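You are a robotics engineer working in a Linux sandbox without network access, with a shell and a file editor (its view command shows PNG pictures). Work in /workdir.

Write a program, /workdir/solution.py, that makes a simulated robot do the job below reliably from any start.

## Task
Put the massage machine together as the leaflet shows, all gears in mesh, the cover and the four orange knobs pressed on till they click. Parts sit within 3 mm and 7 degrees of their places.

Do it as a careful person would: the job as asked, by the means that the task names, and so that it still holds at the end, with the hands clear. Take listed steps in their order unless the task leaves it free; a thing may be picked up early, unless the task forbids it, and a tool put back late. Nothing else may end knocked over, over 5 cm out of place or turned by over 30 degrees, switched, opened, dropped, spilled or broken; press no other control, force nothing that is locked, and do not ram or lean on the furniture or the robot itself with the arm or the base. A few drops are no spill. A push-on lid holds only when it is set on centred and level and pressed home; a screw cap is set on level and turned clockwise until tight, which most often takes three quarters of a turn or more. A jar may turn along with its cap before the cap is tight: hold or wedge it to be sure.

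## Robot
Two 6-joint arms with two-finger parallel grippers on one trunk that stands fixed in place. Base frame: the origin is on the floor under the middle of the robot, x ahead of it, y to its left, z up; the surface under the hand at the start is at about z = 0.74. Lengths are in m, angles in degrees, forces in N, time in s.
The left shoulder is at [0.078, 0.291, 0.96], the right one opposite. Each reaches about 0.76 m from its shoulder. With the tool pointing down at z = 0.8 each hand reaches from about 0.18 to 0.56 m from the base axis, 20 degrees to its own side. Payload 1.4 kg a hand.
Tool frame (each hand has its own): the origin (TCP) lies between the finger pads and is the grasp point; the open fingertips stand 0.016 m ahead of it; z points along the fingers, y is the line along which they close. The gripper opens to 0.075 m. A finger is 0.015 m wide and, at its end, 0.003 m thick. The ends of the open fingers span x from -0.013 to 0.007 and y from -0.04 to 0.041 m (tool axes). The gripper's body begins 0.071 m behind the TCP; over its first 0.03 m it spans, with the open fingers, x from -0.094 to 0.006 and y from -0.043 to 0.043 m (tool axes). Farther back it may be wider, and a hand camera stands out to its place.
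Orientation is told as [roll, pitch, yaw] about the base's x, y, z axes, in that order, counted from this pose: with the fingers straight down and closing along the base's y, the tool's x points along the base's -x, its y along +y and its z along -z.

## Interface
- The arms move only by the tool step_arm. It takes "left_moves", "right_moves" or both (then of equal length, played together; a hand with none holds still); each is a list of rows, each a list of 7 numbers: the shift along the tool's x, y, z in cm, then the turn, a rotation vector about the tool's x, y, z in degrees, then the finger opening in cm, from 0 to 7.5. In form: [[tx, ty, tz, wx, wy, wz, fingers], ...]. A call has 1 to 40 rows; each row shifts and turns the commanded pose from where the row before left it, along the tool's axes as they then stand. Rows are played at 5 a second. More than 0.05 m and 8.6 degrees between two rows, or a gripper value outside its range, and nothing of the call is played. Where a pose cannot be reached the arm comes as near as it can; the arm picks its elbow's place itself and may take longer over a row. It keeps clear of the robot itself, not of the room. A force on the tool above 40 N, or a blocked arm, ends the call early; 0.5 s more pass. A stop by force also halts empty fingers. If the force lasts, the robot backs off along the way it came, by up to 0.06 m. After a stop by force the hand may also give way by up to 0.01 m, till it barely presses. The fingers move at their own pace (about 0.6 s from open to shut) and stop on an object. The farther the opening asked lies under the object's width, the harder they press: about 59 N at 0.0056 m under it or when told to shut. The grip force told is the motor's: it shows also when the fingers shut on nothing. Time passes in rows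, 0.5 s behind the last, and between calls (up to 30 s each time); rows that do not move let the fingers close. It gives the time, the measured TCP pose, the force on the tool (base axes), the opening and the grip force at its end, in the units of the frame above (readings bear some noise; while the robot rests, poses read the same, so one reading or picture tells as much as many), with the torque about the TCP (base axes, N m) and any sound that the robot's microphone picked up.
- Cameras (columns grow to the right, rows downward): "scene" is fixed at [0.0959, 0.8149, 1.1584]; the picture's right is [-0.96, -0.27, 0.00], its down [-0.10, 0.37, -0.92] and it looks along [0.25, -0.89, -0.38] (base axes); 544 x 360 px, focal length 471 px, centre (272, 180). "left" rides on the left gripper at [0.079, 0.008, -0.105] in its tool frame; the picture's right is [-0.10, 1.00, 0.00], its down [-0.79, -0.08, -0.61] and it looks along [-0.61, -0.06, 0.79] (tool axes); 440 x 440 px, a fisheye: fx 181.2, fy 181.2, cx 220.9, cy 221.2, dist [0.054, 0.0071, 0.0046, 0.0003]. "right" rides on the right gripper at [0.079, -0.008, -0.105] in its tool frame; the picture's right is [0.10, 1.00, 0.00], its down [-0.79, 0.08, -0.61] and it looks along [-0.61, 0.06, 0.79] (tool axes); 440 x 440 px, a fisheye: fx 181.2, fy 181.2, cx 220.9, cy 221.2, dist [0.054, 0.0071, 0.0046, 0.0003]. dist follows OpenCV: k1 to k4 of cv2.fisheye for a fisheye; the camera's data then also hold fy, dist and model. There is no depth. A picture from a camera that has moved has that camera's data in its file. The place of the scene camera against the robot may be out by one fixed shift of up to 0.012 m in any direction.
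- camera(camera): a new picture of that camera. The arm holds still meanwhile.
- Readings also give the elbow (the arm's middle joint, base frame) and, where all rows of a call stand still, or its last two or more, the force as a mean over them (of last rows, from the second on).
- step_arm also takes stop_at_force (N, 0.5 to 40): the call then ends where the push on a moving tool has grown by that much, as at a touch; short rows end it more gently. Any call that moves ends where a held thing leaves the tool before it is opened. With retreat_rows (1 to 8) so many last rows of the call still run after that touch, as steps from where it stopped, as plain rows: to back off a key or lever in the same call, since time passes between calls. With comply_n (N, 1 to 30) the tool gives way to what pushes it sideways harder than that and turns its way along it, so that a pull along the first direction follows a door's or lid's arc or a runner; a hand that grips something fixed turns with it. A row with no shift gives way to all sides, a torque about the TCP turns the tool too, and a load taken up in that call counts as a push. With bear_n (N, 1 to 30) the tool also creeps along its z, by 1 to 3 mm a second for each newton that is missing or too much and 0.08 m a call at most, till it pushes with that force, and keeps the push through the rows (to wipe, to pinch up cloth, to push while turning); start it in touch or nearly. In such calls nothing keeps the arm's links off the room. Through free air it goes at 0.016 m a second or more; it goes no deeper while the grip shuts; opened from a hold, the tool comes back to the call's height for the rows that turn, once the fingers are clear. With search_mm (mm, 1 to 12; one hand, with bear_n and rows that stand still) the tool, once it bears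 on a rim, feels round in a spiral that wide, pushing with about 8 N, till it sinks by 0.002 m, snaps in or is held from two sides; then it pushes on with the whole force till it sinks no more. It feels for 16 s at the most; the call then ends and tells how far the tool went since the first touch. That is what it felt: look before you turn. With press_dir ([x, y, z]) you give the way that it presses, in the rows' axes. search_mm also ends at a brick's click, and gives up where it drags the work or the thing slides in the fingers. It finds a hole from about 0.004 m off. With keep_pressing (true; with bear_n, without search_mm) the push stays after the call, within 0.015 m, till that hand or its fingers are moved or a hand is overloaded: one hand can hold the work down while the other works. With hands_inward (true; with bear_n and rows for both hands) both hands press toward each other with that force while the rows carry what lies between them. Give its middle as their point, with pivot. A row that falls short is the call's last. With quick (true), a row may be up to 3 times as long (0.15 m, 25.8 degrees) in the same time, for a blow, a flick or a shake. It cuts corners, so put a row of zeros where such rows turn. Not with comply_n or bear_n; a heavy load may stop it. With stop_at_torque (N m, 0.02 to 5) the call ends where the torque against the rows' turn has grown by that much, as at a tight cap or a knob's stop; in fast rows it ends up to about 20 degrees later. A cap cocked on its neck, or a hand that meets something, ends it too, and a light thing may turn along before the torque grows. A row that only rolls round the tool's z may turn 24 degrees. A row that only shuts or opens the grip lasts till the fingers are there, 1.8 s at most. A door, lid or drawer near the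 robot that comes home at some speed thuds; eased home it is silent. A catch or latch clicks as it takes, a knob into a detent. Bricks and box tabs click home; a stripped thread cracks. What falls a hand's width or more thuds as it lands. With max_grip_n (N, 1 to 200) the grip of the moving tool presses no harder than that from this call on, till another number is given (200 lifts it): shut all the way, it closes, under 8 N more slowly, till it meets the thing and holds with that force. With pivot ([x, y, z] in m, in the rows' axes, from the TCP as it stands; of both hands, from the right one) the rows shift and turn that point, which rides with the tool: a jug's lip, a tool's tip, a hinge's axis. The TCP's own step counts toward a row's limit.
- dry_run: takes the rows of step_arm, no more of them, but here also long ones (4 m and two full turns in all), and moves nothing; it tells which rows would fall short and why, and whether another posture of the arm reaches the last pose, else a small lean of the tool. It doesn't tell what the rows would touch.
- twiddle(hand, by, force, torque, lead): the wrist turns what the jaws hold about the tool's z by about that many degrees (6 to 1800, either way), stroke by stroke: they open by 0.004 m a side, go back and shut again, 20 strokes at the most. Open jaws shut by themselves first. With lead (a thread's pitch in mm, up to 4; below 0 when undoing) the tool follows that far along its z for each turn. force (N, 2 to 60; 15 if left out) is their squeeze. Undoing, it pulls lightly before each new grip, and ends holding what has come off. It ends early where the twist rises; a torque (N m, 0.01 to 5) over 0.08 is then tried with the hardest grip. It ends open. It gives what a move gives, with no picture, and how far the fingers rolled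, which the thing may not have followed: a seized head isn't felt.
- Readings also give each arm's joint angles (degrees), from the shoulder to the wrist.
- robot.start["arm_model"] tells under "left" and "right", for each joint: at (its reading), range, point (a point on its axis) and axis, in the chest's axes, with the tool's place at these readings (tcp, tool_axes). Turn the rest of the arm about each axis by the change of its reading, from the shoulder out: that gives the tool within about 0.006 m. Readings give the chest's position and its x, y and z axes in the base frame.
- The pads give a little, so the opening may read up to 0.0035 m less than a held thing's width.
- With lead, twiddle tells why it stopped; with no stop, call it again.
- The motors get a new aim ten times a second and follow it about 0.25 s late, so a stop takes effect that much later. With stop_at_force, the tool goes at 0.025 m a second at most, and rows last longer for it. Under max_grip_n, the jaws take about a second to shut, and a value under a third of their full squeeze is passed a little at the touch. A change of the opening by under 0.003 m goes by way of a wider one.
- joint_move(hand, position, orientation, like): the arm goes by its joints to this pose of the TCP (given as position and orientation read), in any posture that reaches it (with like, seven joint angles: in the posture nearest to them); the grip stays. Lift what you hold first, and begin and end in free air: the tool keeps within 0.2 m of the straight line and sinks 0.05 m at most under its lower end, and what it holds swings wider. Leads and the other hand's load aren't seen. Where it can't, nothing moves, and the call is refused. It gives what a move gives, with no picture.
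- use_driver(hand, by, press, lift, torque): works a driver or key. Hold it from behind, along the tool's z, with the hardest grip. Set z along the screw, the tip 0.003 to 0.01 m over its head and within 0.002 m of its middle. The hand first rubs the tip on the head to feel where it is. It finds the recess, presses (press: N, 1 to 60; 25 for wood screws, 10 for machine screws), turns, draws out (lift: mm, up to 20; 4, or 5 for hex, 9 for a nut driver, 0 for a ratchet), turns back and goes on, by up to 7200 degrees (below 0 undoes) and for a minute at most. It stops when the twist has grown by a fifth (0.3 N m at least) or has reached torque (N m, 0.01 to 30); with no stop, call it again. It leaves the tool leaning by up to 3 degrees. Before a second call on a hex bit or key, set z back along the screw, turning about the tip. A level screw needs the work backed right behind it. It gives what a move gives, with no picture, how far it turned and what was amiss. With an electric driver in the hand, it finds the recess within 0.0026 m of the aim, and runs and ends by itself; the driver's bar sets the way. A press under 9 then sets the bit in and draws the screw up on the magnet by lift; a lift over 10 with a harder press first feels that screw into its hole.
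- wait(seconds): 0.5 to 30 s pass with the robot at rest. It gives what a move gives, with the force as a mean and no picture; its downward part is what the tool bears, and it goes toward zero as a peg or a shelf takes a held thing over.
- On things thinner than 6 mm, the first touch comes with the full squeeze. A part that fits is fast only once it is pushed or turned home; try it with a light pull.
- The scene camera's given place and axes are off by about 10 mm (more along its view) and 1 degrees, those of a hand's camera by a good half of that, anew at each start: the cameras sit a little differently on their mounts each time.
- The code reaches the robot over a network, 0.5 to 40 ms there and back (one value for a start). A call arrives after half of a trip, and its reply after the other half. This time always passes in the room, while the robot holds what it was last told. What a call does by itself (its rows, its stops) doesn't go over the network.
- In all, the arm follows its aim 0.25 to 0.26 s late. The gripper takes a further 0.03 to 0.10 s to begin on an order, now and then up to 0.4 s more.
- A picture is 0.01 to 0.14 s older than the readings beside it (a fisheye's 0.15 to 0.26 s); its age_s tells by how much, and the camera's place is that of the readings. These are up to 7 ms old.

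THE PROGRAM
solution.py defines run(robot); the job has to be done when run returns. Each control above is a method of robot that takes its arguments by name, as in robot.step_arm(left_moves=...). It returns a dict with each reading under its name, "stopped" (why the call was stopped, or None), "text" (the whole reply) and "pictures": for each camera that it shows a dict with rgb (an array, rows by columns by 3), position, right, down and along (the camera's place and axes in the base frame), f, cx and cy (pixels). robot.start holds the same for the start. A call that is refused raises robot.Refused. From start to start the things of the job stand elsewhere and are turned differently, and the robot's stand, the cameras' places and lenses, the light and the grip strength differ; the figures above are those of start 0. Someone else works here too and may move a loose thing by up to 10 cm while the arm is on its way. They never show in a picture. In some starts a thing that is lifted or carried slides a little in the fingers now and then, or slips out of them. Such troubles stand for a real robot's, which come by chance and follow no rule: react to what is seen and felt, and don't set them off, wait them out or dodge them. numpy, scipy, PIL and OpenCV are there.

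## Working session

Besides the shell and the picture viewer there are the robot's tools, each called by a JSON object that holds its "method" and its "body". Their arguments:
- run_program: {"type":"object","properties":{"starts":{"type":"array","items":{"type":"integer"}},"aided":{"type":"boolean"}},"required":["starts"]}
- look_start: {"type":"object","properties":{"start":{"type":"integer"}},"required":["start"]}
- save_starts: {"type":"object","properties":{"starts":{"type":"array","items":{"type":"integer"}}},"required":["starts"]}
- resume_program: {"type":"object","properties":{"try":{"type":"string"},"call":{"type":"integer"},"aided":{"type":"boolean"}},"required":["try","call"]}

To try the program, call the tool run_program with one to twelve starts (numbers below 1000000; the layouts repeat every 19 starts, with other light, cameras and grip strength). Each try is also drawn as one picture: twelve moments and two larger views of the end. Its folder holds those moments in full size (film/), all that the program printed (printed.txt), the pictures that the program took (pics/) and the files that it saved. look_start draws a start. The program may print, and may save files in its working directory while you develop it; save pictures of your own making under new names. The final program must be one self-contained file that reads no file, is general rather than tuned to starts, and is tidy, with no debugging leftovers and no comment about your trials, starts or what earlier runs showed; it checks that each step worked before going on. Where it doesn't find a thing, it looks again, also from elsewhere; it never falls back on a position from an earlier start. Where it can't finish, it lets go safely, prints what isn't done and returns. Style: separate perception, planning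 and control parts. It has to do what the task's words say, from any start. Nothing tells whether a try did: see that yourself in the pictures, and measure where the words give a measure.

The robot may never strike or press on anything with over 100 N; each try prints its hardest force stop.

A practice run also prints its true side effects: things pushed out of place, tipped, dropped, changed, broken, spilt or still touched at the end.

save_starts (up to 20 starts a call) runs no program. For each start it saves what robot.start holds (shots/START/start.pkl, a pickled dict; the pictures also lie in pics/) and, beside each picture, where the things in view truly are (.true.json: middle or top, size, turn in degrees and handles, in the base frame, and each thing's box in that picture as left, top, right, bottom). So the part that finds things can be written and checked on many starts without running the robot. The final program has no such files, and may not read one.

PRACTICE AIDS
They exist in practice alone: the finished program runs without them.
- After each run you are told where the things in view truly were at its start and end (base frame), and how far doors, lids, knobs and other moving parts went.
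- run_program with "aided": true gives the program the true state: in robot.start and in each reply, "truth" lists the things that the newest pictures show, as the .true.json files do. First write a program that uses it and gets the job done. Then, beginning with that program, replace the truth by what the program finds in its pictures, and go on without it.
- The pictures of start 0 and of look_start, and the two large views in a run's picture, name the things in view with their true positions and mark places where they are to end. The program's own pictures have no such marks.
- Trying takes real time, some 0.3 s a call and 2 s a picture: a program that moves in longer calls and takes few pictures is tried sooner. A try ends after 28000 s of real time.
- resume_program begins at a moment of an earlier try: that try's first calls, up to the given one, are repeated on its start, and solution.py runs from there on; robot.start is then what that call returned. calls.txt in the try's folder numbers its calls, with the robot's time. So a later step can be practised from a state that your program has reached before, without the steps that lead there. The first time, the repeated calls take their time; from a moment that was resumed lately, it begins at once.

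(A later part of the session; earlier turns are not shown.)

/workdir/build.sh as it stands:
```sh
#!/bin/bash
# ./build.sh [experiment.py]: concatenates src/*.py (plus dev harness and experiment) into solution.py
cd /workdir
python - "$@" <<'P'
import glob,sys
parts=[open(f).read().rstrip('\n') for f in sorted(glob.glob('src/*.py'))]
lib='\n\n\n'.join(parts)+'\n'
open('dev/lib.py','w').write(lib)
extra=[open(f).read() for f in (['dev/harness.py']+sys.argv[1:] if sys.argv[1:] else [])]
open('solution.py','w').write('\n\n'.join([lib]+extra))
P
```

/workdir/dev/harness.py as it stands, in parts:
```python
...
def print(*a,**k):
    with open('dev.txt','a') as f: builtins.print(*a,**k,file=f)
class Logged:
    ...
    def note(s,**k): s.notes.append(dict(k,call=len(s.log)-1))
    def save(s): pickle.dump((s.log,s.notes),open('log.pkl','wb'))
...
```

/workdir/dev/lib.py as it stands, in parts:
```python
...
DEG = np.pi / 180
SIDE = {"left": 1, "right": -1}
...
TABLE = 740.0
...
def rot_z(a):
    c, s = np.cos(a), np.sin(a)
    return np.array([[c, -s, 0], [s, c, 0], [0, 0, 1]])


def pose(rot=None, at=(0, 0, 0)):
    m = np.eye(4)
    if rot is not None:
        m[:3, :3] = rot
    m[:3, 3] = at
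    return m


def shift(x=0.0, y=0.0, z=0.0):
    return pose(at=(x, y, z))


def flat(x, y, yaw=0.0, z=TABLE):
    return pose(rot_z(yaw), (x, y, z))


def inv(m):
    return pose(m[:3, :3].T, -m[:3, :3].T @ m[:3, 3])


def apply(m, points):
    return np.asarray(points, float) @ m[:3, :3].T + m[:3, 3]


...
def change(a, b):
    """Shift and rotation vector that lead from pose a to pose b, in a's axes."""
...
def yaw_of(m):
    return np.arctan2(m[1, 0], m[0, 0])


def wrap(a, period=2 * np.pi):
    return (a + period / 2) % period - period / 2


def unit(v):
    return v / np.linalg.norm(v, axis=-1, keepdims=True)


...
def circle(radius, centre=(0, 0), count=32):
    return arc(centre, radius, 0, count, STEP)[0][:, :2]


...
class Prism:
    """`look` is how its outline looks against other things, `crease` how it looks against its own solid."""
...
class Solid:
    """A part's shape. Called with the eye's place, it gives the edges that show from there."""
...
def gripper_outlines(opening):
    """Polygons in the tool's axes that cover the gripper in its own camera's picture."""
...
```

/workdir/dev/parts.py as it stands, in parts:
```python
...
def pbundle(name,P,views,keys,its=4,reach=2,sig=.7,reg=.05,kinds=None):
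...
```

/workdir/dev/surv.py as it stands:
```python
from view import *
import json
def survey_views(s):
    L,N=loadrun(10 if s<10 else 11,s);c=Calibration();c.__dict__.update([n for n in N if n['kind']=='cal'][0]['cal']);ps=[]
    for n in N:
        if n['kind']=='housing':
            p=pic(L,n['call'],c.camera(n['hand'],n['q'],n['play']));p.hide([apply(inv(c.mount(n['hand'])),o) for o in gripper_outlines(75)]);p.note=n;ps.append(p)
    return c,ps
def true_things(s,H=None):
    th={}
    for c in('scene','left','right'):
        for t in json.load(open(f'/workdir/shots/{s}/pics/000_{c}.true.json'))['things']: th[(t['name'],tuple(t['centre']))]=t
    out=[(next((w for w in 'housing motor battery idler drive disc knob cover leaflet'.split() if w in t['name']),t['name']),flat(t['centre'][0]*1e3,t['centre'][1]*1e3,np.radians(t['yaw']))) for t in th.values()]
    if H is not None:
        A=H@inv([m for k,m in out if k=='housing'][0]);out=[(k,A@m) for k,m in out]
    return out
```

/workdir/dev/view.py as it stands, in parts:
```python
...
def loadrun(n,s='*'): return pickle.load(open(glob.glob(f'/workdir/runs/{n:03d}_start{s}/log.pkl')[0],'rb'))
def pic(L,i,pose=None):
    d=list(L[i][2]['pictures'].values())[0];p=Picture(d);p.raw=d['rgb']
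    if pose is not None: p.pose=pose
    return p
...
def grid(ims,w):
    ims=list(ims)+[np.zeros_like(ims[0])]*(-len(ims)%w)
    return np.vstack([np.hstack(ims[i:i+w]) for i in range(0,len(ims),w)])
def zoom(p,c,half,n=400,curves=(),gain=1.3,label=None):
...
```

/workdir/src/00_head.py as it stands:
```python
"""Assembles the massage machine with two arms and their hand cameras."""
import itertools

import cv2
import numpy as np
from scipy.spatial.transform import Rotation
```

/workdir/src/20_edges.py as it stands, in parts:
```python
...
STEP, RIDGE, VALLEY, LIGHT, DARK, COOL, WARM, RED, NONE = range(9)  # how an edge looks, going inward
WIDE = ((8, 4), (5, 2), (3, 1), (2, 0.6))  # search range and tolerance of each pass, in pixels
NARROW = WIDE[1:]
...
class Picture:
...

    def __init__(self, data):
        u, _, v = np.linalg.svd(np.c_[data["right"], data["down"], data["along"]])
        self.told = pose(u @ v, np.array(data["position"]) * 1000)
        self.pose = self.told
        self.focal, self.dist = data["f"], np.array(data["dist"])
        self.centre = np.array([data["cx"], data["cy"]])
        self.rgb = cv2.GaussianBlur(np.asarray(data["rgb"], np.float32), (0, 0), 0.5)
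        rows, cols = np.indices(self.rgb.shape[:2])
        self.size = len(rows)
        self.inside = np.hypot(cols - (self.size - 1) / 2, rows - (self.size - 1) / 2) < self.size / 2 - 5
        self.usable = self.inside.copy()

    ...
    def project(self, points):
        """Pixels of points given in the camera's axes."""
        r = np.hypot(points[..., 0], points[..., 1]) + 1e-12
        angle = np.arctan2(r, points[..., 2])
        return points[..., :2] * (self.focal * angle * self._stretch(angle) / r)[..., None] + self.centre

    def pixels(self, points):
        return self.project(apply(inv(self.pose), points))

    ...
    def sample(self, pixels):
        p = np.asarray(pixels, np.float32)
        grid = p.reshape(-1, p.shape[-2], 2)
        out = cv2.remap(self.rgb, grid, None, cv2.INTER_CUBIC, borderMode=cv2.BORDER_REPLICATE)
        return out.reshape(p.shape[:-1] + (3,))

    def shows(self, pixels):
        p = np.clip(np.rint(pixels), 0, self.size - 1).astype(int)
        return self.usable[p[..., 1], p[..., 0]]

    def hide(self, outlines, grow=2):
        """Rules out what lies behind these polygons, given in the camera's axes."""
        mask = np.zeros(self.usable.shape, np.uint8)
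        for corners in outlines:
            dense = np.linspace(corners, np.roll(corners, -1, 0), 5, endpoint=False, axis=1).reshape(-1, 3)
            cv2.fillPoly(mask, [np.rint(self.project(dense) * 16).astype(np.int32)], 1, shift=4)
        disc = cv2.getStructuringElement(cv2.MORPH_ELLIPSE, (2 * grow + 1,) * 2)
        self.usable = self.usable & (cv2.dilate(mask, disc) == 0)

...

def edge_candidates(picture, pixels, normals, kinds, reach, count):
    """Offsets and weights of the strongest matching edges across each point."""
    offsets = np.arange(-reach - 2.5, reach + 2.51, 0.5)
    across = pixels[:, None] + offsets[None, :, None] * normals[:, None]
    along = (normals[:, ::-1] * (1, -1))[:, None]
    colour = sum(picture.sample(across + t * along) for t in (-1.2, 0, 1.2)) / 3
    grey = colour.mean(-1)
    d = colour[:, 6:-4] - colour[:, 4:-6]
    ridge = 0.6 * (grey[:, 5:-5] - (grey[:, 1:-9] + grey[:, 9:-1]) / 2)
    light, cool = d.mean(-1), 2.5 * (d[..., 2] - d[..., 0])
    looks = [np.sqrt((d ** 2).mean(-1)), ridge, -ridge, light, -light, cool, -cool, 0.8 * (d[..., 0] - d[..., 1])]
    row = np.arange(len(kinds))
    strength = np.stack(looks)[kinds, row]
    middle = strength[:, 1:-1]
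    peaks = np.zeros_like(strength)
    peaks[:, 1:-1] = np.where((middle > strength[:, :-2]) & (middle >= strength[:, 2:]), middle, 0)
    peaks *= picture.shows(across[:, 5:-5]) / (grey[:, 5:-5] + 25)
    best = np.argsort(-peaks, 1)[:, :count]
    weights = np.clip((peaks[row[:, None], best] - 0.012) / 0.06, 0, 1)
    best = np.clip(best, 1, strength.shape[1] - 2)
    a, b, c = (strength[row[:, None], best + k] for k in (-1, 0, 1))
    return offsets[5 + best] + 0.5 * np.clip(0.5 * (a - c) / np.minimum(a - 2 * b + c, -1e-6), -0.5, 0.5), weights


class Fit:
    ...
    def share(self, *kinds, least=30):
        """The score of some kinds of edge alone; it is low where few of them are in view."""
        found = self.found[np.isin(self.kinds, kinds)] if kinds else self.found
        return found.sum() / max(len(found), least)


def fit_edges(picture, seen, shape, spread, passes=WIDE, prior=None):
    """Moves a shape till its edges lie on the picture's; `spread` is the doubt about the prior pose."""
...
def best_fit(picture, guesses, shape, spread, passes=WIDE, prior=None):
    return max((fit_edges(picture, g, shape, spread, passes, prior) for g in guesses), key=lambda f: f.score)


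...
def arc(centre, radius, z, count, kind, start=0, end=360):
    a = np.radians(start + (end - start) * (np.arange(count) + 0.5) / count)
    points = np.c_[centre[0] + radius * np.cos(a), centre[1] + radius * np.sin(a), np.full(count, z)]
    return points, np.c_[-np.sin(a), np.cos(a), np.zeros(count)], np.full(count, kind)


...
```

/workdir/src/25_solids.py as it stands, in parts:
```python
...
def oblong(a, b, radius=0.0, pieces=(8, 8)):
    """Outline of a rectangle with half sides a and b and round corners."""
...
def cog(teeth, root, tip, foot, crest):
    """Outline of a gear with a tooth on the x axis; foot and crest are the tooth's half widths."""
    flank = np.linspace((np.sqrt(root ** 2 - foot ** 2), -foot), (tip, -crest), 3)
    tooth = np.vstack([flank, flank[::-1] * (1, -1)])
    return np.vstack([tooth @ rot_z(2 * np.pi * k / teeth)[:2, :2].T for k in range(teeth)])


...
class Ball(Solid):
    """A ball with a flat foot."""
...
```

View /workdir/tmp/a.png

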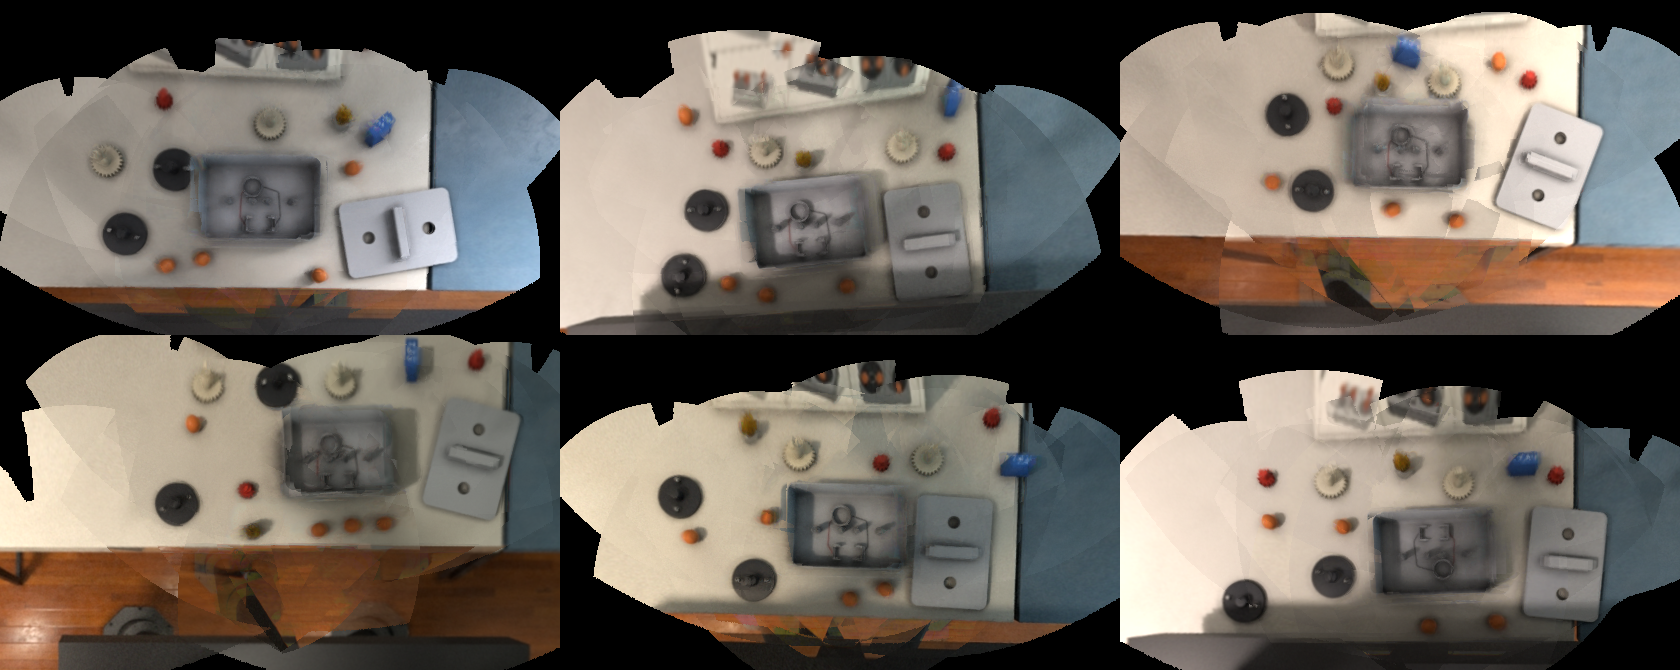

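```bash
cd /workdir; cat > tmp/d2.py <<'E'
import sys;sys.path.insert(0,'dev')
from surv import *
import collections
A=collections.defaultdict(list);ALL=[]
for s in range(19):
    c,ps=survey_views(s);T=true_things(s,c.housing);ALL.append((c,ps,T))
    X,Y=np.meshgrid(np.arange(650,200,-10.),np.arange(400,-300,-10.),indexing='ij');P=np.stack([X,Y,X*0+740],-1)
    for p in ps:
        uv=p.pixels(P);ref=np.median(np.log(p.sample(uv)[p.shows(uv)].clip(0)+8),0)
        A['ref'].append((ref[0]-ref[1],ref[2]-ref[1],ref.mean()))
        for k,m in T:
            z=dict(idler=12,knob=13,motor=28,battery=22,disc=6,cover=10,drive=8,housing=6).get(k)
            if z is None: continue
            d=m[:3,3]-p.pose[:3,3]
            if np.hypot(*d[:2])>-d[2]: continue
            r=dict(disc=25,cover=40,drive=20,housing=40).get(k,5);uv=p.pixels(apply(m,arc((0,0),r,z,12,0)[0]))
            if not p.shows(uv).all(): continue
            v=np.median(np.log(p.sample(uv).clip(0)+8),0)-ref;A[k].append((v[0]-v[1],v[2]-v[1],v.mean()))
for k,v in A.items(): print(k,len(v),*np.percentile(v,[3,50,97],axis=0).T)
E
python tmp/d2.py
```

```text
ref 266 [-0.05  0.05  0.2 ] [-0.12 -0.07  0.03] [4.55 4.87 5.1 ]
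housing 106 [-0.19 -0.02  0.09] [0.01 0.06 0.1 ] [-0.59 -0.36 -0.12]
drive 140 [-0.11  0.02  0.05] [-0.14 -0.08 -0.06] [-0.16  0.04  0.35]
disc 170 [-0.15 -0.04  0.03] [0.01 0.07 0.11] [-1.26 -1.03 -0.62]
knob 456 [0.33 0.51 0.57] [-0.6  -0.52 -0.42] [-1.03 -0.45 -0.19]
motor 94 [0.15 0.3  0.38] [-1.38 -1.15 -0.92] [-1.1  -0.85 -0.65]
battery 47 [-0.55 -0.44 -0.28] [0.36 0.51 0.56] [-0.86 -0.4  -0.07]
cover 70 [-0.12 -0.05 -0.01] [0.03 0.07 0.1 ] [-0.14  0.04  0.25]
idler 129 [0.83 0.96 1.12] [-0.21 -0.13 -0.06] [-1.16 -0.86 -0.49]
```

```bash
cd /workdir; cat > tmp/s4.py <<'E'
import sys;sys.path.insert(0,'dev')
import parts
from parts import *
V=[]
for r,s in ((12,1),(12,10)):
    L,N=loadrun(r,s);cal=[m for m in N if m['kind']=='cal'][0]['cal']
    for n in N:
        if n['kind']=='view housing' and n['fit']:
            p=pic(L,n['call'],n['pose']);p.hide([apply(inv(cal['mounts'][n['hand']]),o) for o in gripper_outlines(75)])
            f=n['fit'];V.append(dict(p=p,seen=f['seen'],prior=f['seen'],cov=np.linalg.inv(f['info'])*.3))
def b(name,P):
    g=type('P',(),P);pr=[]
    for x,r,h,top in((g.x1,g.r,g.h,g.top),(g.x2,g.r2,g.h2,g.top2)):
        for s in(1,-1): pr+=[Prism(circle(r,(s*x+g.dx,g.y),20),g.floor,h),Prism(circle(g.pr,(s*x+g.dx,g.y),12),h,top)]
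    return Solid(*pr)
parts.build=b
best=None
P=dict(x1=15.25,x2=60.75,dx=0,y=0,r=7,r2=7,h=23,h2=23,top=35,top2=35,pr=4,floor=6)
pbundle('posts',P,V,list(P),its=4,reach=3,sig=1.2)
pbundle('posts',P,V,list(P),its=4)
ims=[]
for v in (V[1],V[5],V[12],V[14]):
    p=v['p'];X=apply(v['seen'],b('',P)(inv(v['seen'])[:3,3])[0]);c=p.project(apply(v['seen'],[0,0,20]))
    ims+=[zoom(p,c,75,400),zoom(p,c,75,400,[X])]
save(grid(ims,4))
E
python tmp/s4.py
```

```text
posts 15 score [0.68 0.71 0.76] x1=15.14±0.10 x2=60.63±0.11 dx=0.06±0.09 y=0.05±0.08 r=6.67±0.10 r2=6.65±0.10 h=26.64±0.23 h2=26.91±0.23 top=36.92±0.27 top2=38.12±0.25 pr=3.62±0.08 floor=6.04±0.28
posts 15 score [0.56 0.63 0.68] x1=15.10±0.06 x2=60.59±0.07 dx=-0.01±0.06 y=-0.01±0.05 r=6.82±0.06 r2=6.77±0.06 h=27.27±0.14 h2=27.22±0.15 top=38.07±0.16 top2=38.16±0.16 pr=3.91±0.05 floor=6.23±0.17
```

View /workdir/tmp/a.png

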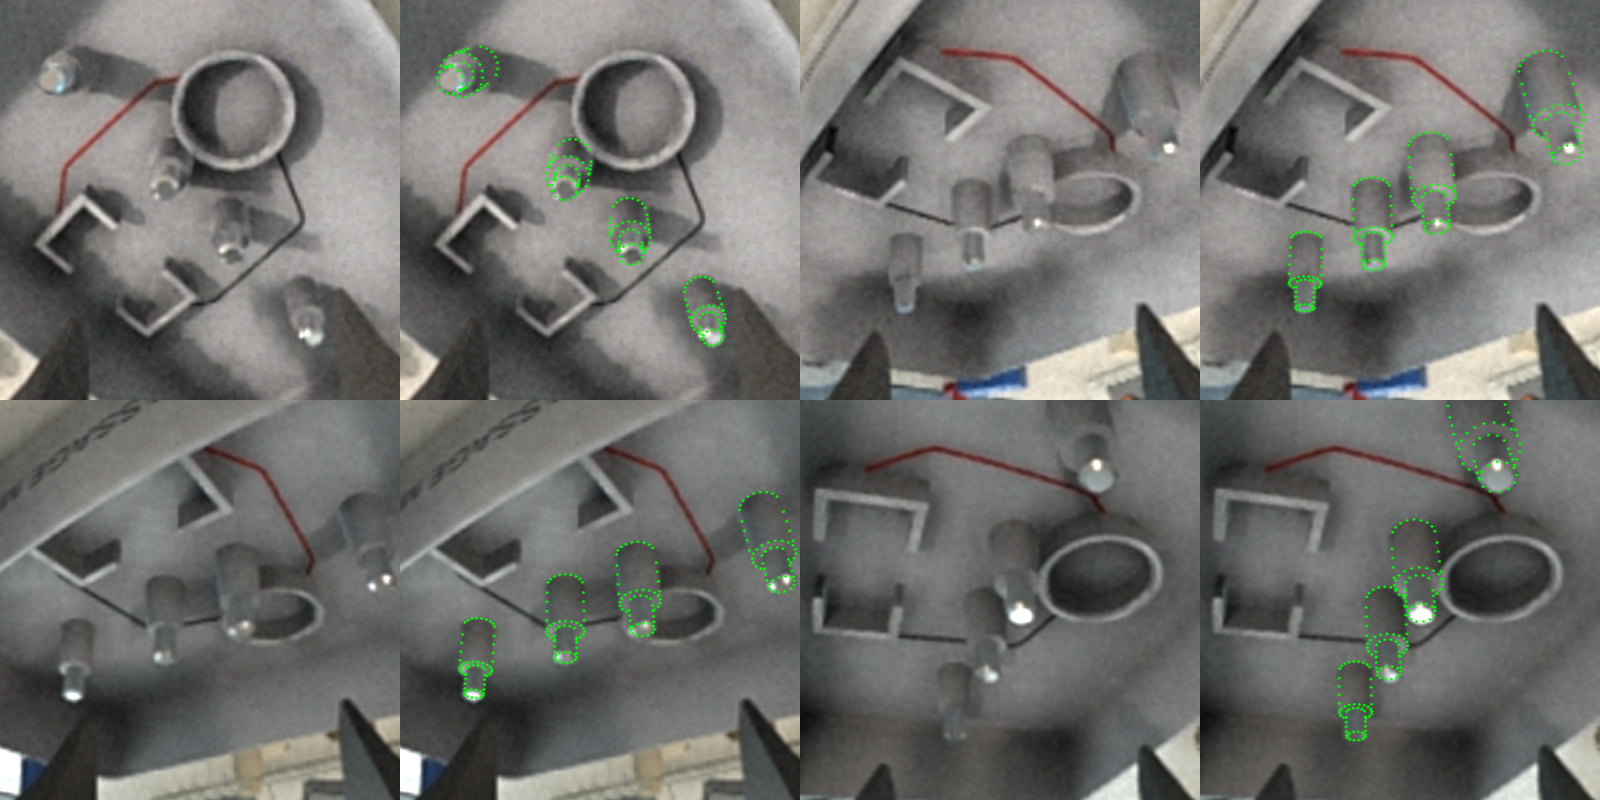

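```bash
cd /workdir
cat > src/35_finding.py <<'E'
# ----------------------------------------------------------------------------
# Perception: finding the loose parts and the leaflet
# ----------------------------------------------------------------------------
MAP_CELL = 2.0


class TopView:
    """A picture redrawn as seen from straight above one level, in logarithms of colour."""

    def __init__(self, picture, centre, half, z):
        steps = np.arange(-half, half + 1, MAP_CELL)
        self.points = np.stack([*np.meshgrid(centre[0] + steps, centre[1] + steps), np.full((len(steps),) * 2, z)], -1)
        pixels = picture.pixels(self.points)
        self.shown = (picture.shows(pixels) & (picture.steepness(self.points) > 0.45)).astype(np.float32)
        self.colour = np.log(np.maximum(picture.sample(pixels), 0) + 8)
        self.grey = self.colour.mean(-1)

    def ring_mean(self, values, inner, outer, waves=0):
        """Mean of the values on a ring round each cell, or the size of a wave that runs round the ring."""
        steps = np.arange(-np.ceil(outer / MAP_CELL), np.ceil(outer / MAP_CELL) + 1) * MAP_CELL
        offsets = steps + 1j * steps[:, None]
        ring = ((np.abs(offsets) >= inner) & (np.abs(offsets) <= outer)) * np.exp(1j * waves * np.angle(offsets))

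        def total(image, kernel):
            return cv2.filter2D(image.astype(np.float32), -1, kernel, borderType=cv2.BORDER_CONSTANT)

        covered = np.maximum(total(self.shown, np.abs(ring)), 0.6 * np.abs(ring).sum())
        mean = total(values * self.shown, ring.real) / covered
        return np.hypot(mean, total(values * self.shown, ring.imag) / covered) if waves else mean

    def peaks(self, response, least):
        response = (response * self.shown).astype(np.float32)
        cells = np.argwhere((response == cv2.dilate(response, np.ones((13, 13)))) & (response > least))
        return [(response[r, c], self.points[r, c, :2]) for r, c in cells]


def by_colour(red, blue, width, inner, outer):
    def spot(view):
        tint = view.colour[..., ::2] - view.colour[..., 1:2]
        alike = np.exp(-0.5 * ((tint - (red, blue)) ** 2).sum(-1) / width ** 2)
        return view.ring_mean(alike, 0, inner) - view.ring_mean(alike, outer, outer + 6)
    return spot


def by_darkness(view):
    blurred = cv2.GaussianBlur(view.grey, (0, 0), 1)
    darker = np.clip((cv2.dilate(blurred * view.shown, np.ones((41, 41))) - view.grey - 0.35) / 0.4, 0, 1)
    tint = np.abs(view.colour[..., 0] - view.colour[..., 2])
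    return view.ring_mean(darker * (tint < 0.35), 12, 40) - view.ring_mean(darker, 48, 54)


def by_teeth(view):
    fine = np.clip(view.grey - cv2.GaussianBlur(view.grey, (0, 0), 2), -0.12, 0.12)
    return 20 * view.ring_mean(fine, 27, 32, 24)


def by_holes(view):
    holes = np.clip(view.ring_mean(view.grey, 16, 22) - view.ring_mean(view.grey, 0, 9), 0, 0.4) * 2.5
    holes = cv2.dilate(holes * view.shown * (view.ring_mean(view.shown, 0, 22) > 0.99), np.ones((3, 3)))
    ways = np.rint(60.6 / MAP_CELL * circle(1, count=120)[:60]).astype(int)
    return np.max([np.minimum(np.roll(holes, way[::-1], (0, 1)), np.roll(holes, -way[::-1], (0, 1))) for way in ways], 0)


class Kind:
    """A sort of part. It looks the same after a turn by `period`; `spot` marks it in a top view at `level`.

    Its turn is sought in `turns` steps over `span`, and then in `copies` steps over the whole period.
    """

    def __init__(self, name, count, solid, period, level, spot, turns, span=None, copies=1):
        self.name, self.count, self.solid, self.period = name, count, solid, period * DEG
        self.level, self.spot = level, spot
        self.turns = np.arange(turns) * (span or period) * DEG / turns
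        self.copies = np.arange(copies) * self.period / copies

    def fit(self, picture, place, spread, turn_known=False):
        """Fits the shape near a place in the base frame."""
        prior = inv(picture.pose) @ place
        if turn_known:
            return fit_edges(picture, prior, self.solid, spread, NARROW)
        fit = best_fit(picture, [prior @ pose(rot_z(a)) for a in self.turns], self.solid, spread, NARROW)
        fit = best_fit(picture, [fit.seen @ pose(rot_z(a)) for a in self.copies], self.solid, spread, NARROW[1:])
        turned = prior @ pose(rot_z(yaw_of(inv(prior) @ fit.seen)))
        return fit_edges(picture, fit.seen, self.solid, spread, NARROW[1:], turned)


BATTERY = Kind("battery", 1, Solid(Prism(oblong(26, 11, 0, (10, 22)), 0, 34, COOL)),
               180, 20, by_colour(-0.44, 0.5, 0.2, 12, 42), 12)
MOTOR = Kind("motor", 1, Solid(Prism(circle(16, count=48), 0, 18.5),
                               Prism(cog(10, 10, 14.4, 2.1, 0.95), 19, 29, WARM, sides=False),
                               Prism(circle(7, count=24), 29, 39.7, WARM)),
             36, 27, by_colour(0.3, -1.1, 0.33, 8, 24), 3)
IDLER = Kind("idler", 2, Solid(Prism(cog(12, 12.6, 17, 2.1, 1.3), 0, 8, RED, sides=False),
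                               Prism(circle(8.1, count=24), 8, 20, RED)),
             30, 10, by_colour(0.95, -0.13, 0.28, 11, 24), 3)
DRIVE = Kind("drive gear", 2, Solid(Prism(cog(24, 27.7, 32, 2.1, 1.4), 0, 8, LIGHT, LIGHT, sides=False),
                                    Prism(circle(11.1), 8, 32), Prism(oblong(6.1, 6.1, 0, (5, 5)), 32, 42)),
             90, 8, by_teeth, 3, span=15, copies=6)
COVER = Kind("cover", 1, Solid(Prism(oblong(110, 75, 14.3, (24, 36)), 6.3, 9.6),
                               Prism(oblong(10.5, 49.6, 1.6, (24, 6)), 9.6, 24.3),
                               marks=[arc((s * 60.6, 0), 12.3, 9.6, 28, STEP) for s in (1, -1)]),
             180, 9, by_holes, 24)
DISC = Kind("disc", 2, Solid(Prism(circle(43.1, count=80), 0, 6, DARK), Prism(circle(11.25), 6, 21.7, DARK),
                             *[Prism(circle(4, (s * 29, 0), 12), 6, 15, STEP, LIGHT) for s in (1, -1)]),
            180, 6, by_darkness, 1, copies=18)
KNOB = Kind("knob", 4, Ball(14.3, 12.5, RED), 360, 13, by_colour(0.5, -0.52, 0.17, 10, 22), 1)
KINDS = (BATTERY, MOTOR, IDLER, DRIVE, COVER, DISC, KNOB)
ON_TABLE = np.array([8, 8, 2, 0.008, 0.008, 0.3])


def find_parts(pictures, kind, centre, half, count):
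    """Places of parts of this kind that stand on the table, the surest first."""
    z, spots = TABLE + kind.level, []
    for picture in pictures:
        view = TopView(picture, centre, half + kind.solid.radius, z)
        spots += [(strength, at) for strength, at in view.peaks(kind.spot(view), 0.2)]
    groups = []
    for strength, at in sorted(spots, key=lambda spot: -spot[0]):
        group = next((g for g in groups if np.linalg.norm(g[0][1] - at) < 18), None)
        if group is None:
            groups.append([(strength, at)])
        else:
            group.append((strength, at))
    ranked = []
    for group in groups:
        at = np.median([at for _, at in group], 0)
        around = np.c_[circle(0.8 * kind.solid.radius, at, 12), np.full(12, z)]
        views = [(p.shows(p.pixels(around)).mean() ** 2 * p.steepness(around).mean() ** 2, p) for p in pictures]
        views = sorted(views, key=lambda v: -v[0])
        if np.abs(at - centre).max() <= half:
            ranked.append((sum(s for s, _ in group) / (sum(v[0] > 0.3 for v in views) + 1), at, views[:2]))
    found = []
    for strength, at, views in sorted(ranked, key=lambda r: -r[0])[:count + 3]:
        fits = [(kind.fit(p, flat(*at), ON_TABLE), p) for _, p in views]
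        fit, picture = max(fits, key=lambda f: f[0].share(least=40))
        place = picture.pose @ fit.seen
        found.append((fit.share(least=40), strength, flat(place[0, 3], place[1, 3], yaw_of(place), place[2, 3])))
    return found


def leaflet_points(x, yaw, across, up):
    """Points on the leaflet's sloping face, whose foot crosses the base's x axis at x."""
    across, up = np.broadcast_arrays(across, up)
    return apply(flat(x, 0, yaw), np.stack([up * np.cos(60 * DEG), across, up * np.sin(60 * DEG)], -1))


def find_leaflet(pictures):
    """Pose of the middle of the leaflet's foot: there its print looks the same from all sides."""
    across = np.arange(-440, 441, 5.0)

    def agreement(x, yaw):
        points = leaflet_points(x, yaw, across, np.arange(15, 240, 5.0)[:, None])
        prints, shown = [], []
        for picture in pictures:
            pixels = picture.pixels(points)
            grey = np.log(np.maximum(picture.sample(pixels), 0).mean(-1) + 15)
            shown.append(picture.shows(pixels))
            detail = cv2.GaussianBlur(grey, (0, 0), 1) - cv2.GaussianBlur(grey, (0, 0), 4)
            prints.append(np.clip(detail, -0.15, 0.15) * shown[-1])
        shared = (np.sum(prints, 0) ** 2 - np.sum(np.square(prints), 0)) / np.maximum(np.sum(shown, 0), 3) ** 2
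        windows = np.convolve(shared.mean(0), np.hanning(85) ** 0.3, "same")
        return windows.max(), x, yaw, across[windows.argmax()]

    best = max(agreement(x, yaw) for x in np.arange(480, 800, 20) for yaw in (-8 * DEG, 0, 8 * DEG))
    for step in (10, 5):
        best = max(agreement(best[1] + i * step, best[2] + j * step * 0.4 * DEG) for i in (-1, 0, 1) for j in (-1, 0, 1))
    return flat(best[1], 0, best[2]) @ shift(y=best[3])
E
python - <<'E'
import re
s=open('src/20_edges.py').read()
s=s.replace('''    def __init__(self, data):
''','''    def __init__(self, data, gains=(1, 1, 1)):
''')
s=s.replace("np.asarray(data[\"rgb\"], np.float32), (0, 0), 0.5)","np.asarray(data[\"rgb\"], np.float32), (0, 0), 0.5) * np.float32(gains)")
a=s.index('    def hide(self');b=s.index('def edge_candidates')
s=s[:a]+'''    def steepness(self, points):
        """1 for points straight under the camera, 0 for those level with it."""
        return unit(self.pose[:3, 3] - points)[..., 2]

    def hide(self, outlines, grow=2):
        """Rules out what lies behind these polygons, given in the camera's axes."""
        mask = np.zeros(self.usable.shape, np.uint8)
        for corners in outlines:
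            dense = np.linspace(corners, np.roll(corners, -1, 0), 5, endpoint=False, axis=1).reshape(-1, 3)
            cv2.fillPoly(mask, [np.rint(self.project(dense) * 16).astype(np.int32)], 1, shift=4)
        disc = cv2.getStructuringElement(cv2.MORPH_ELLIPSE, (2 * grow + 1,) * 2)
        self.usable = self.usable & (cv2.dilate(mask, disc) == 0)

    def without(self, clouds):
        """The same picture with the convex hulls of these clouds of points in the base frame ruled out."""
        outlines = []
        for cloud in clouds:
            cloud = apply(inv(self.pose), cloud)
            outlines.append(cloud[cv2.convexHull(self.project(cloud).astype(np.float32), returnPoints=False)[:, 0]])
        other = copy.copy(self)
        other.hide(outlines)
        return other

    def table_gains(self):
        """Gains of the three colours that make the table grey."""
        points = np.stack(np.meshgrid(np.arange(250, 600, 10), np.arange(-250, 400, 10), TABLE), -1)[:, :, 0]
        pixels = self.pixels(points)
        colour = np.median(self.sample(pixels)[self.shows(pixels)], 0) + 1
        return colour.mean() / colour


'''+s[b:]
open('src/20_edges.py','w').write(s)
s=open('src/00_head.py').read().replace('import itertools','import copy\nimport itertools');open('src/00_head.py','w').write(s)
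E
./build.sh
cat > tmp/d3.py <<'E'
import sys;sys.path.insert(0,'dev')
from surv import *
import time
for s in map(int,sys.argv[1:]):
    c,ps=survey_views(s);T=true_things(s,c.housing)
    for h in SIDE:
        g=np.median([p.table_gains() for p in ps if p.note['hand']==h],0)
        for p in ps:
            if p.note['hand']==h: p.rgb=p.rgb*np.float32(g)
    t=time.time();Lf=find_leaflet(ps);t=time.time()-t
    m=[m for k,m in T if k=='leaflet'][0]@pose(rot_z(np.pi/2))@shift(-96.5)
    print(s,'leaflet',change(m,Lf)[[0,1,5]]*[1,1,57.3],round(t,1),end=' ')
    face=apply(Lf,[(u*.5,a,u*.866) for a in np.linspace(-215,215,12) for u in np.linspace(-3,310,8)])
    box=apply(c.housing,Prism(oblong(110,75,14),0,0).at(50));box=np.vstack([box,box-[0,0,50]])
    ps=[p.without([face,box]) for p in ps];t=time.time()
    for kind in KINDS:
        F=find_parts(ps,kind,(420,50),450,kind.count);tt=[m for k,m in T if k in kind.name];o=[]
        for sc,st,m in F:
            d=min((change(t_,m) for t_ in tt),key=lambda d:np.hypot(*d[:2]));e=np.hypot(*d[:2])
            o.append(f'{sc:.2f}/{st:.2f}'+(f'({e:.0f},{wrap(d[5],kind.period)/DEG if kind is not KNOB else 0:.0f})' if e<20 else 'X'))
        print('|',kind.name[:5],*o,end=' ')
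    print(round(time.time()-t,1))
E
export OMP_NUM_THREADS=1 OPENBLAS_NUM_THREADS=1; python tmp/d3.py 0 1 2 3 > tmp/o1 2>&1 & python tmp/d3.py 6 9 13 18 > tmp/o2 2>&1; wait; cat tmp/o1 tmp/o2
```

```text
0 leaflet [ -2.33 -10.14   0.74] 0.8 | batte 0.54/0.38(15,3) 0.75/0.34(4,0) | motor 0.61/0.82(2,-4) 0.18/0.05X 0.19/0.05X 0.19/0.05X | idler 0.49/2.20(8,0) 0.60/0.85(4,-1) | drive 0.23/2.58X 0.59/0.53(4,0) 0.65/0.52(3,0) 0.15/0.36X 0.19/0.32X | cover 0.19/289.00X 0.18/143.00X 0.14/128.47X 0.19/117.75X | disc 0.82/1.34(1,-0) 0.81/1.15(3,0) 0.23/0.50X 0.12/0.42X 0.09/0.39X | knob 0.96/1.05(2,0) 0.92/0.84(2,0) 0.85/0.83(0,0) 0.92/0.79(0,0) 0.24/0.73X 0.34/0.58X 0.24/0.45X 18.4
Traceback (most recent call last):
  File "/workdir/tmp/d3.py", line 11, in <module>
    m=[m for k,m in T if k=='leaflet'][0]@pose(rot_z(np.pi/2))@shift(-96.5)
      ~~~~~~~~~~~~~~~~~~~~~~~~~~~~~~~~^^^
IndexError: list index out of range
Traceback (most recent call last):
  File "/workdir/tmp/d3.py", line 11, in <module>
    m=[m for k,m in T if k=='leaflet'][0]@pose(rot_z(np.pi/2))@shift(-96.5)
      ~~~~~~~~~~~~~~~~~~~~~~~~~~~~~~~~^^^
IndexError: list index out of range
```

```bash
cd /workdir; python - <<'E'
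s=open('src/35_finding.py').read()
a=s.index('class TopView');b=s.index('    def ring_mean')
s=s[:a]+'''class TopView:
    """A picture redrawn on a level grid of points, in logarithms of colour."""

    def __init__(self, picture, points):
        pixels, steepness = picture.pixels(points), picture.steepness(points)
        self.shown = (picture.shows(pixels) & (steepness > 0.4)).astype(np.float32)
        self.weight = cv2.blur(self.shown, (11, 11)) ** 2 * steepness ** 4
        self.colour = np.log(np.maximum(picture.sample(pixels), 0) + 8)
        self.grey = self.colour.mean(-1)

'''+s[b:]
a=s.index('    def peaks');b=s.index('def by_colour')
s=s[:a].rstrip()+'\n\n\n'+s[b:]
a=s.index('def find_parts');b=s.index('def leaflet_points')
s=s[:a]+'''def find_parts(pictures, kind, low, high, count):
    """Places of parts of this kind on the table between two corners, the surest first."""
    axes = [np.arange(a - kind.solid.radius - 15, b + kind.solid.radius + 15, MAP_CELL) for a, b in zip(low, high)]
    points = np.stack(np.meshgrid(*axes, TABLE + kind.level), -1)[:, :, 0]
    views = [TopView(picture, points) for picture in pictures]
    marks = sum(view.weight * np.maximum(kind.spot(view), 0) for view in views)
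    marks = cv2.GaussianBlur(marks / (sum(view.weight for view in views) + 0.1), (0, 0), 1)
    inside = ((points[..., :2] > low) & (points[..., :2] < high)).all(-1)
    peaks = np.argwhere((marks == cv2.dilate(marks, np.ones((13, 13)))) & (marks > 0.1) & inside)
    found = []
    for r, c in sorted(peaks, key=lambda cell: -marks[tuple(cell)])[:count + 2]:
        nearest = np.argsort([-view.weight[r, c] for view in views])[:2]
        fits = [(kind.fit(pictures[i], flat(*points[r, c, :2]), ON_TABLE), pictures[i]) for i in nearest]
        fit, picture = max(fits, key=lambda f: f[0].share(least=40))
        place = picture.pose @ fit.seen
        found.append((fit.share(least=40), marks[r, c], flat(place[0, 3], place[1, 3], yaw_of(place), place[2, 3])))
    return found


'''+s[b:]
open('src/35_finding.py','w').write(s)
s=open('tmp/d3.py').read()
s=s.replace("m=[m for k,m in T if k=='leaflet'][0]@pose(rot_z(np.pi/2))@shift(-96.5)","m=([m@pose(rot_z(np.pi/2))@shift(-96.5) for k,m in T if k=='leaflet']+[np.eye(4)])[0]")
s=s.replace("(420,50),450,kind.count","(150,-420),(740,520),kind.count")
open('tmp/d3.py','w').write(s)
E
./build.sh; export OMP_NUM_THREADS=1 OPENBLAS_NUM_THREADS=1; python tmp/d3.py 0 1 2 3 > tmp/o1 2>&1 & python tmp/d3.py 6 9 13 18 > tmp/o2 2>&1; wait; cat tmp/o1 tmp/o2
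```

```text
0 leaflet [ -2.33 -10.14   0.74] 0.7 | batte 0.54/0.66(15,3) 0.45/0.10X | motor 0.61/0.72(2,-4) 0.38/0.12X 0.30/0.12X | idler 0.59/0.83(4,-0) 0.50/0.65(8,-0) 0.21/0.13X 0.28/0.13X | drive 0.59/0.29(4,0) 0.65/0.28(3,0) 0.21/0.20X 0.11/0.13X | cover 0.83/0.96(3,0) 0.13/0.92X 0.12/0.89X | disc 0.81/0.92(3,0) 0.82/0.87(1,-0) 0.18/0.24X 0.16/0.24X | knob 0.92/0.87(2,0) 0.95/0.85(2,0) 0.91/0.85(1,0) 0.85/0.82(0,0) 0.34/0.49X 0.19/0.48X 10.5
1 leaflet [707.58   9.7   14.  ] 0.8 | batte 0.67/0.83(4,-1) | motor 0.75/0.78(5,-1) 0.32/0.15X 0.33/0.14X | idler 0.67/0.82(7,-0) 0.56/0.76(4,-3) 0.23/0.11X | drive 0.66/0.28(5,-16) 0.60/0.20(4,-0) 0.26/0.18X 0.23/0.17X | cover 0.17/0.94X 0.15/0.93X 0.15/0.92X | disc 0.86/0.94(3,0) 0.79/0.93(3,-0) 0.25/0.24X 0.30/0.19X | knob 0.86/0.87(2,0) 0.91/0.86(2,0) 0.93/0.85(3,0) 0.89/0.82(2,0) 0.33/0.38X 0.10/0.37X 10.4
2 leaflet [705. -55.   0.] 0.7 | batte 0.34/0.76(11,1) | motor 0.59/0.72(4,0) 0.33/0.16X 0.19/0.16X | idler 0.69/0.88(5,-0) 0.56/0.78(9,-1) 0.25/0.11X 0.22/0.11X | drive 0.57/0.24(4,-0) 0.52/0.17(8,-0) 0.24/0.13X 0.21/0.12X | cover 0.14/0.92X 0.19/0.92X 0.15/0.91X | disc 0.83/0.94(3,-1) 0.80/0.93(2,-0) 0.22/0.38X 0.17/0.15X | knob 0.95/0.86(2,0) 0.91/0.86(2,0) 0.93/0.85(2,0) 0.87/0.84(2,0) 0.30/0.42X 0.36/0.37X 10.2
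3 leaflet [ -2.51 -42.36   0.5 ] 0.8 | batte 0.71/0.68(6,0) | motor 0.60/0.78(2,0) 0.34/0.15X 0.29/0.15X | idler 0.59/0.84(4,-0) 0.62/0.80(4,-0) 0.29/0.11X 0.28/0.11X | drive 0.38/0.24(3,-0) 0.56/0.24(5,-1) 0.18/0.17X 0.20/0.17X | cover 0.25/0.97X 0.84/0.96(4,-0) 0.15/0.93X | disc 0.83/0.93(2,-3) 0.74/0.65(4,0) 0.19/0.21X 0.20/0.21X | knob 0.93/0.84(3,0) 0.90/0.82(2,0) 0.76/0.81(5,0) 0.73/0.79(2,0) 10.4
6 leaflet [704.41 -89.51   6.  ] 0.8 | batte 0.81/0.85(2,6) | motor 0.61/0.76(3,-1) 0.18/0.15X 0.29/0.15X | idler 0.66/0.86(1,1) 0.63/0.83(3,1) 0.22/0.11X 0.24/0.10X | drive 0.57/0.21(3,0) 0.58/0.21(4,-0) 0.19/0.17X 0.32/0.14X | cover 0.16/0.92X 0.19/0.90X 0.17/0.88X | disc 0.77/0.93(3,-0) 0.86/0.93(2,0) 0.24/0.25X 0.20/0.18X | knob 0.91/0.89(4,0) 0.75/0.88(2,0) 0.92/0.86(2,0) 0.96/0.80(3,0) 0.16/0.40X 0.26/0.38X 10.6
9 leaflet [763.84 -54.87   4.  ] 0.8 | batte 0.57/0.73(16,-1) | motor 0.69/0.73(1,-2) 0.22/0.30X 0.35/0.22X | idler 0.71/0.87(3,-0) 0.36/0.76(5,4) | drive 0.23/0.16X 0.40/0.13(5,-15) 0.40/0.12(2,-0) 0.22/0.11X | cover 0.22/0.84X 0.16/0.83X 0.16/0.83X | disc 0.71/0.92(4,-0) 0.69/0.84(6,-1) 0.29/0.34X 0.21/0.32X | knob 0.83/0.84(2,0) 0.81/0.83(2,0) 0.88/0.83(1,0) 0.89/0.83(5,0) 0.28/0.55X 0.33/0.38X 10.2
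13 leaflet [-4.27 -1.45 -1.36] 0.8 | batte 0.43/0.67(9,-0) 0.40/0.13X | motor 0.60/0.67(3,4) 0.32/0.16X 0.33/0.16X | idler 0.73/0.83(2,-0) 0.61/0.80(5,-0) 0.28/0.11X | drive 0.62/0.32(3,0) 0.61/0.30(2,-15) 0.22/0.17X 0.16/0.13X | cover 0.88/0.97(2,-0) 0.16/0.95X 0.14/0.94X | disc 0.74/0.92(2,0) 0.82/0.82(1,-0) 0.33/0.32X 0.24/0.24X | knob 0.86/0.87(1,0) 0.85/0.85(1,0) 0.88/0.83(2,0) 0.83/0.83(1,0) 0.23/0.46X 0.31/0.38X 10.2
18 leaflet [-0.57 -8.71 -0.54] 0.8 | batte 0.73/0.85(1,-1) 0.45/0.13X | motor 0.64/0.73(2,-0) 0.42/0.17X 0.43/0.15X | idler 0.53/0.83(4,1) 0.67/0.81(1,1) 0.28/0.11X 0.33/0.10X | drive 0.47/0.26(2,-15) 0.47/0.21(3,0) 0.19/0.17X 0.22/0.16X | cover 0.14/0.96X 0.80/0.92(2,0) 0.17/0.87X | disc 0.84/0.94(0,0) 0.72/0.65(2,1) 0.13/0.32X 0.20/0.24X | knob 0.94/0.87(2,0) 0.91/0.86(1,0) 0.88/0.86(4,0) 0.83/0.85(1,0) 10.2
```

```bash
cd /workdir; python - <<'E'
s=open('src/35_finding.py').read()
a=s.index('def by_holes');b=s.index('class Kind')
s=s[:a]+'''def by_holes(view):
    plate = view.ring_mean(view.grey, 17, 28)
    plain = np.sqrt(np.abs(view.ring_mean(view.grey ** 2, 17, 28) - plate ** 2)) < 0.15
    light = plate > np.median(view.grey[view.shown > 0]) - 0.6
    holes = np.clip(plate - view.ring_mean(view.grey, 0, 9), 0, 0.4) * 2.5 * plain * light
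    holes = cv2.dilate(holes * view.shown, np.ones((3, 3)))
    ways = np.rint(60.6 / MAP_CELL * circle(1, count=120)[:60]).astype(int)
    return np.max([np.minimum(np.roll(holes, way, (0, 1)), np.roll(holes, -way, (0, 1))) for way in ways], 0)


'''+s[b:]
s=s.replace("by_colour(-0.44, 0.5, 0.2, 12, 42), 12)","by_colour(-0.44, 0.5, 0.2, 28, 44, 2), 12)")
s=s.replace("def by_colour(red, blue, width, inner, outer):","def by_colour(red, blue, width, inner, outer, gain=1):")
s=s.replace("return view.ring_mean(alike, 0, inner) - view.ring_mean(alike, outer, outer + 6)","return gain * (view.ring_mean(alike, 0, inner) - view.ring_mean(alike, outer, outer + 6))")
s=s.replace("for a in self.turns], self.solid, spread, NARROW)","for a in self.turns], self.solid, spread, self.passes)")
s=s.replace("        self.copies = np.arange(copies) * self.period / copies\n","        self.copies = np.arange(copies) * self.period / copies\n        self.passes = WIDE if turns > 6 else NARROW\n")
s=s.replace("return 20 * view.ring_mean(fine, 27, 32, 24)","return 30 * view.ring_mean(fine, 27, 32, 24)")
s=s.replace("[:count + 2]","[:count + 3]")
open('src/35_finding.py','w').write(s)
s=open('tmp/d3.py').read()
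s=s.replace("for kind in KINDS:","cv2.imwrite(f'tmp/lf{s}.png',cv2.resize(np.nan_to_num(np.nanmedian([np.where(p.shows(uv)[...,None],p.sample(uv),np.nan) for p in ps0 for uv in [p.pixels(apply(Lf,leaflet_points(0,0,np.arange(260,-260,-2.),np.arange(330,-30,-2.)[:,None])))]],0))[...,::-1],None,fx=1,fy=1))\n    for kind in (BATTERY,DRIVE,COVER):").replace("    ps=[p.without","    ps0=ps;ps=[p.without")
open('tmp/d4.py','w').write(s)
E
./build.sh; export OMP_NUM_THREADS=1 OPENBLAS_NUM_THREADS=1; python -W ignore tmp/d4.py 0 1 2 3 4 5 6 7 8 9 > tmp/o1 2>&1 & python -W ignore tmp/d4.py 10 11 12 13 14 15 16 17 18 > tmp/o2 2>&1; wait; cat tmp/o1 tmp/o2 | sed 's/ 0\.[0-2][0-9]\/[0-9.]*X//g'; python -c "
import sys;sys.path.insert(0,'dev')
from view import *
save(grid([cv2.imread(f'tmp/lf{s}.png')[...,::-1] for s in range(19)],5))"
```

```text
[ WARN:0@1.480] global loadsave.cpp:1063 imwrite_ Unsupported depth image for selected encoder is fallbacked to CV_8U.
0 leaflet [ -2.33 -10.14   0.74] 0.8 | batte 0.76/0.85(4,0) 0.42/0.16X | drive 0.59/0.43(4,0) 0.65/0.42(3,0) | cover 0.83/0.96(3,0) 0.36/0.60X 0.35/0.33X 8.3
1 leaflet [707.58   9.7   14.  ] 0.7 | batte 0.67/1.24(3,6) | drive 0.66/0.42(5,-16) 0.60/0.30(4,-0) | cover 0.80/0.88(2,0) 0.31/0.42X 7.3
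2 leaflet [705. -55.   0.] 0.7 | batte 0.58/1.09(7,-0) | drive 0.57/0.35(4,-0) 0.52/0.26(8,-0) | cover 0.84/0.56(4,-1) 7.0
3 leaflet [ -2.51 -42.36   0.5 ] 0.7 | batte 0.64/0.85(8,1) 0.35/0.10X | drive 0.38/0.36(3,-0) 0.56/0.36(5,-1) | cover 0.36/0.28X 7.5
4 leaflet [ -0.42 -50.34   2.64] 0.8 | batte 0.76/0.69(3,0) | drive 0.63/0.39(3,1) 0.57/0.37(6,1) | cover 0.86/0.97(4,-0) 0.35/0.33X 7.6
5 leaflet [600. -25.   0.] 0.7 | batte 0.77/1.29(3,2) 0.61/0.13X | drive 0.68/0.48(3,0) 0.58/0.44(2,0) | cover 0.92/0.80(3,-0) 0.39/0.25X 7.8
6 leaflet [704.41 -89.51   6.  ] 0.7 | batte 0.85/1.40(2,4) | drive 0.57/0.32(3,0) 0.58/0.32(4,-0) 0.32/0.21X | cover 0.85/0.83(3,-0) 6.9
7 leaflet [ 706.34 -104.94   -2.  ] 0.7 | batte 0.77/0.94(5,0) | drive 0.60/0.43(5,-1) | cover 7.4
8 leaflet [-1.96 -8.68  0.63] 0.7 | batte 0.66/1.13(4,-0) | drive 0.66/0.53(2,15) 0.60/0.46(3,15) | cover 0.82/0.81(1,0) 6.9
9 leaflet [763.84 -54.87   4.  ] 0.7 | batte 0.77/0.78(3,-0) | drive 0.40/0.20(5,-15) 0.40/0.19(2,-0) | cover 0.68/0.74(4,-1) 6.6
[ WARN:0@1.488] global loadsave.cpp:1063 imwrite_ Unsupported depth image for selected encoder is fallbacked to CV_8U.
10 leaflet [667.32 -69.62   6.  ] 0.8 | batte 0.84/0.80(4,0) 0.35/0.15X | drive 0.54/0.31(4,0) 0.60/0.29(2,0) | cover 0.82/0.65(1,0) 8.5
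11 leaflet [700.   0.  -2.] 0.7 | batte 0.78/0.89(2,2) | drive 0.50/0.42(2,15) 0.55/0.38(3,-15) | cover 0.74/0.83(2,-1) 7.2
12 leaflet [-3.66 -6.38  0.43] 0.7 | batte 0.65/0.93(1,2) 0.51/0.15X | drive 0.64/0.45(4,0) 0.44/0.25(3,-30) | cover 0.91/0.97(1,0) 0.31/0.67X 7.0
13 leaflet [-4.27 -1.45 -1.36] 0.7 | batte 0.83/1.03(3,-1) 0.38/0.16X | drive 0.62/0.48(3,0) 0.61/0.45(2,-15) | cover 0.88/0.96(2,-0) 0.39/0.45X 7.2
14 leaflet [658.05  39.39  10.  ] 0.8 | batte 0.86/1.25(7,1) 0.38/0.13X 0.40/0.11X | drive 0.64/0.42(4,0) 0.51/0.39(4,0) | cover 0.75/0.96(4,1) 0.35/0.58X 8.1
15 leaflet [710.7  -19.99   2.  ] 0.7 | batte 0.82/0.98(3,0) | drive 0.65/0.44(2,-0) 0.45/0.26(4,30) | cover 0.88/0.96(3,-0) 0.31/0.26X 7.3
16 leaflet [638.84 109.93  -2.  ] 0.6 | batte 0.73/0.97(6,-0) | drive 0.65/0.50(3,0) 0.49/0.24(6,16) | cover 0.86/0.97(2,-0) 7.2
17 leaflet [702.32 -69.62   6.  ] 0.7 | batte 0.75/0.98(3,-1) | drive 0.54/0.37(3,-1) 0.56/0.36(4,-15) | cover 0.81/0.65(2,-1) 7.2
18 leaflet [-0.57 -8.71 -0.54] 0.7 | batte 0.73/1.25(1,-1) 0.48/0.13X 0.37/0.11X | drive 0.47/0.39(2,-15) 0.47/0.31(3,0) | cover 0.81/0.92(2,0) 7.3
```

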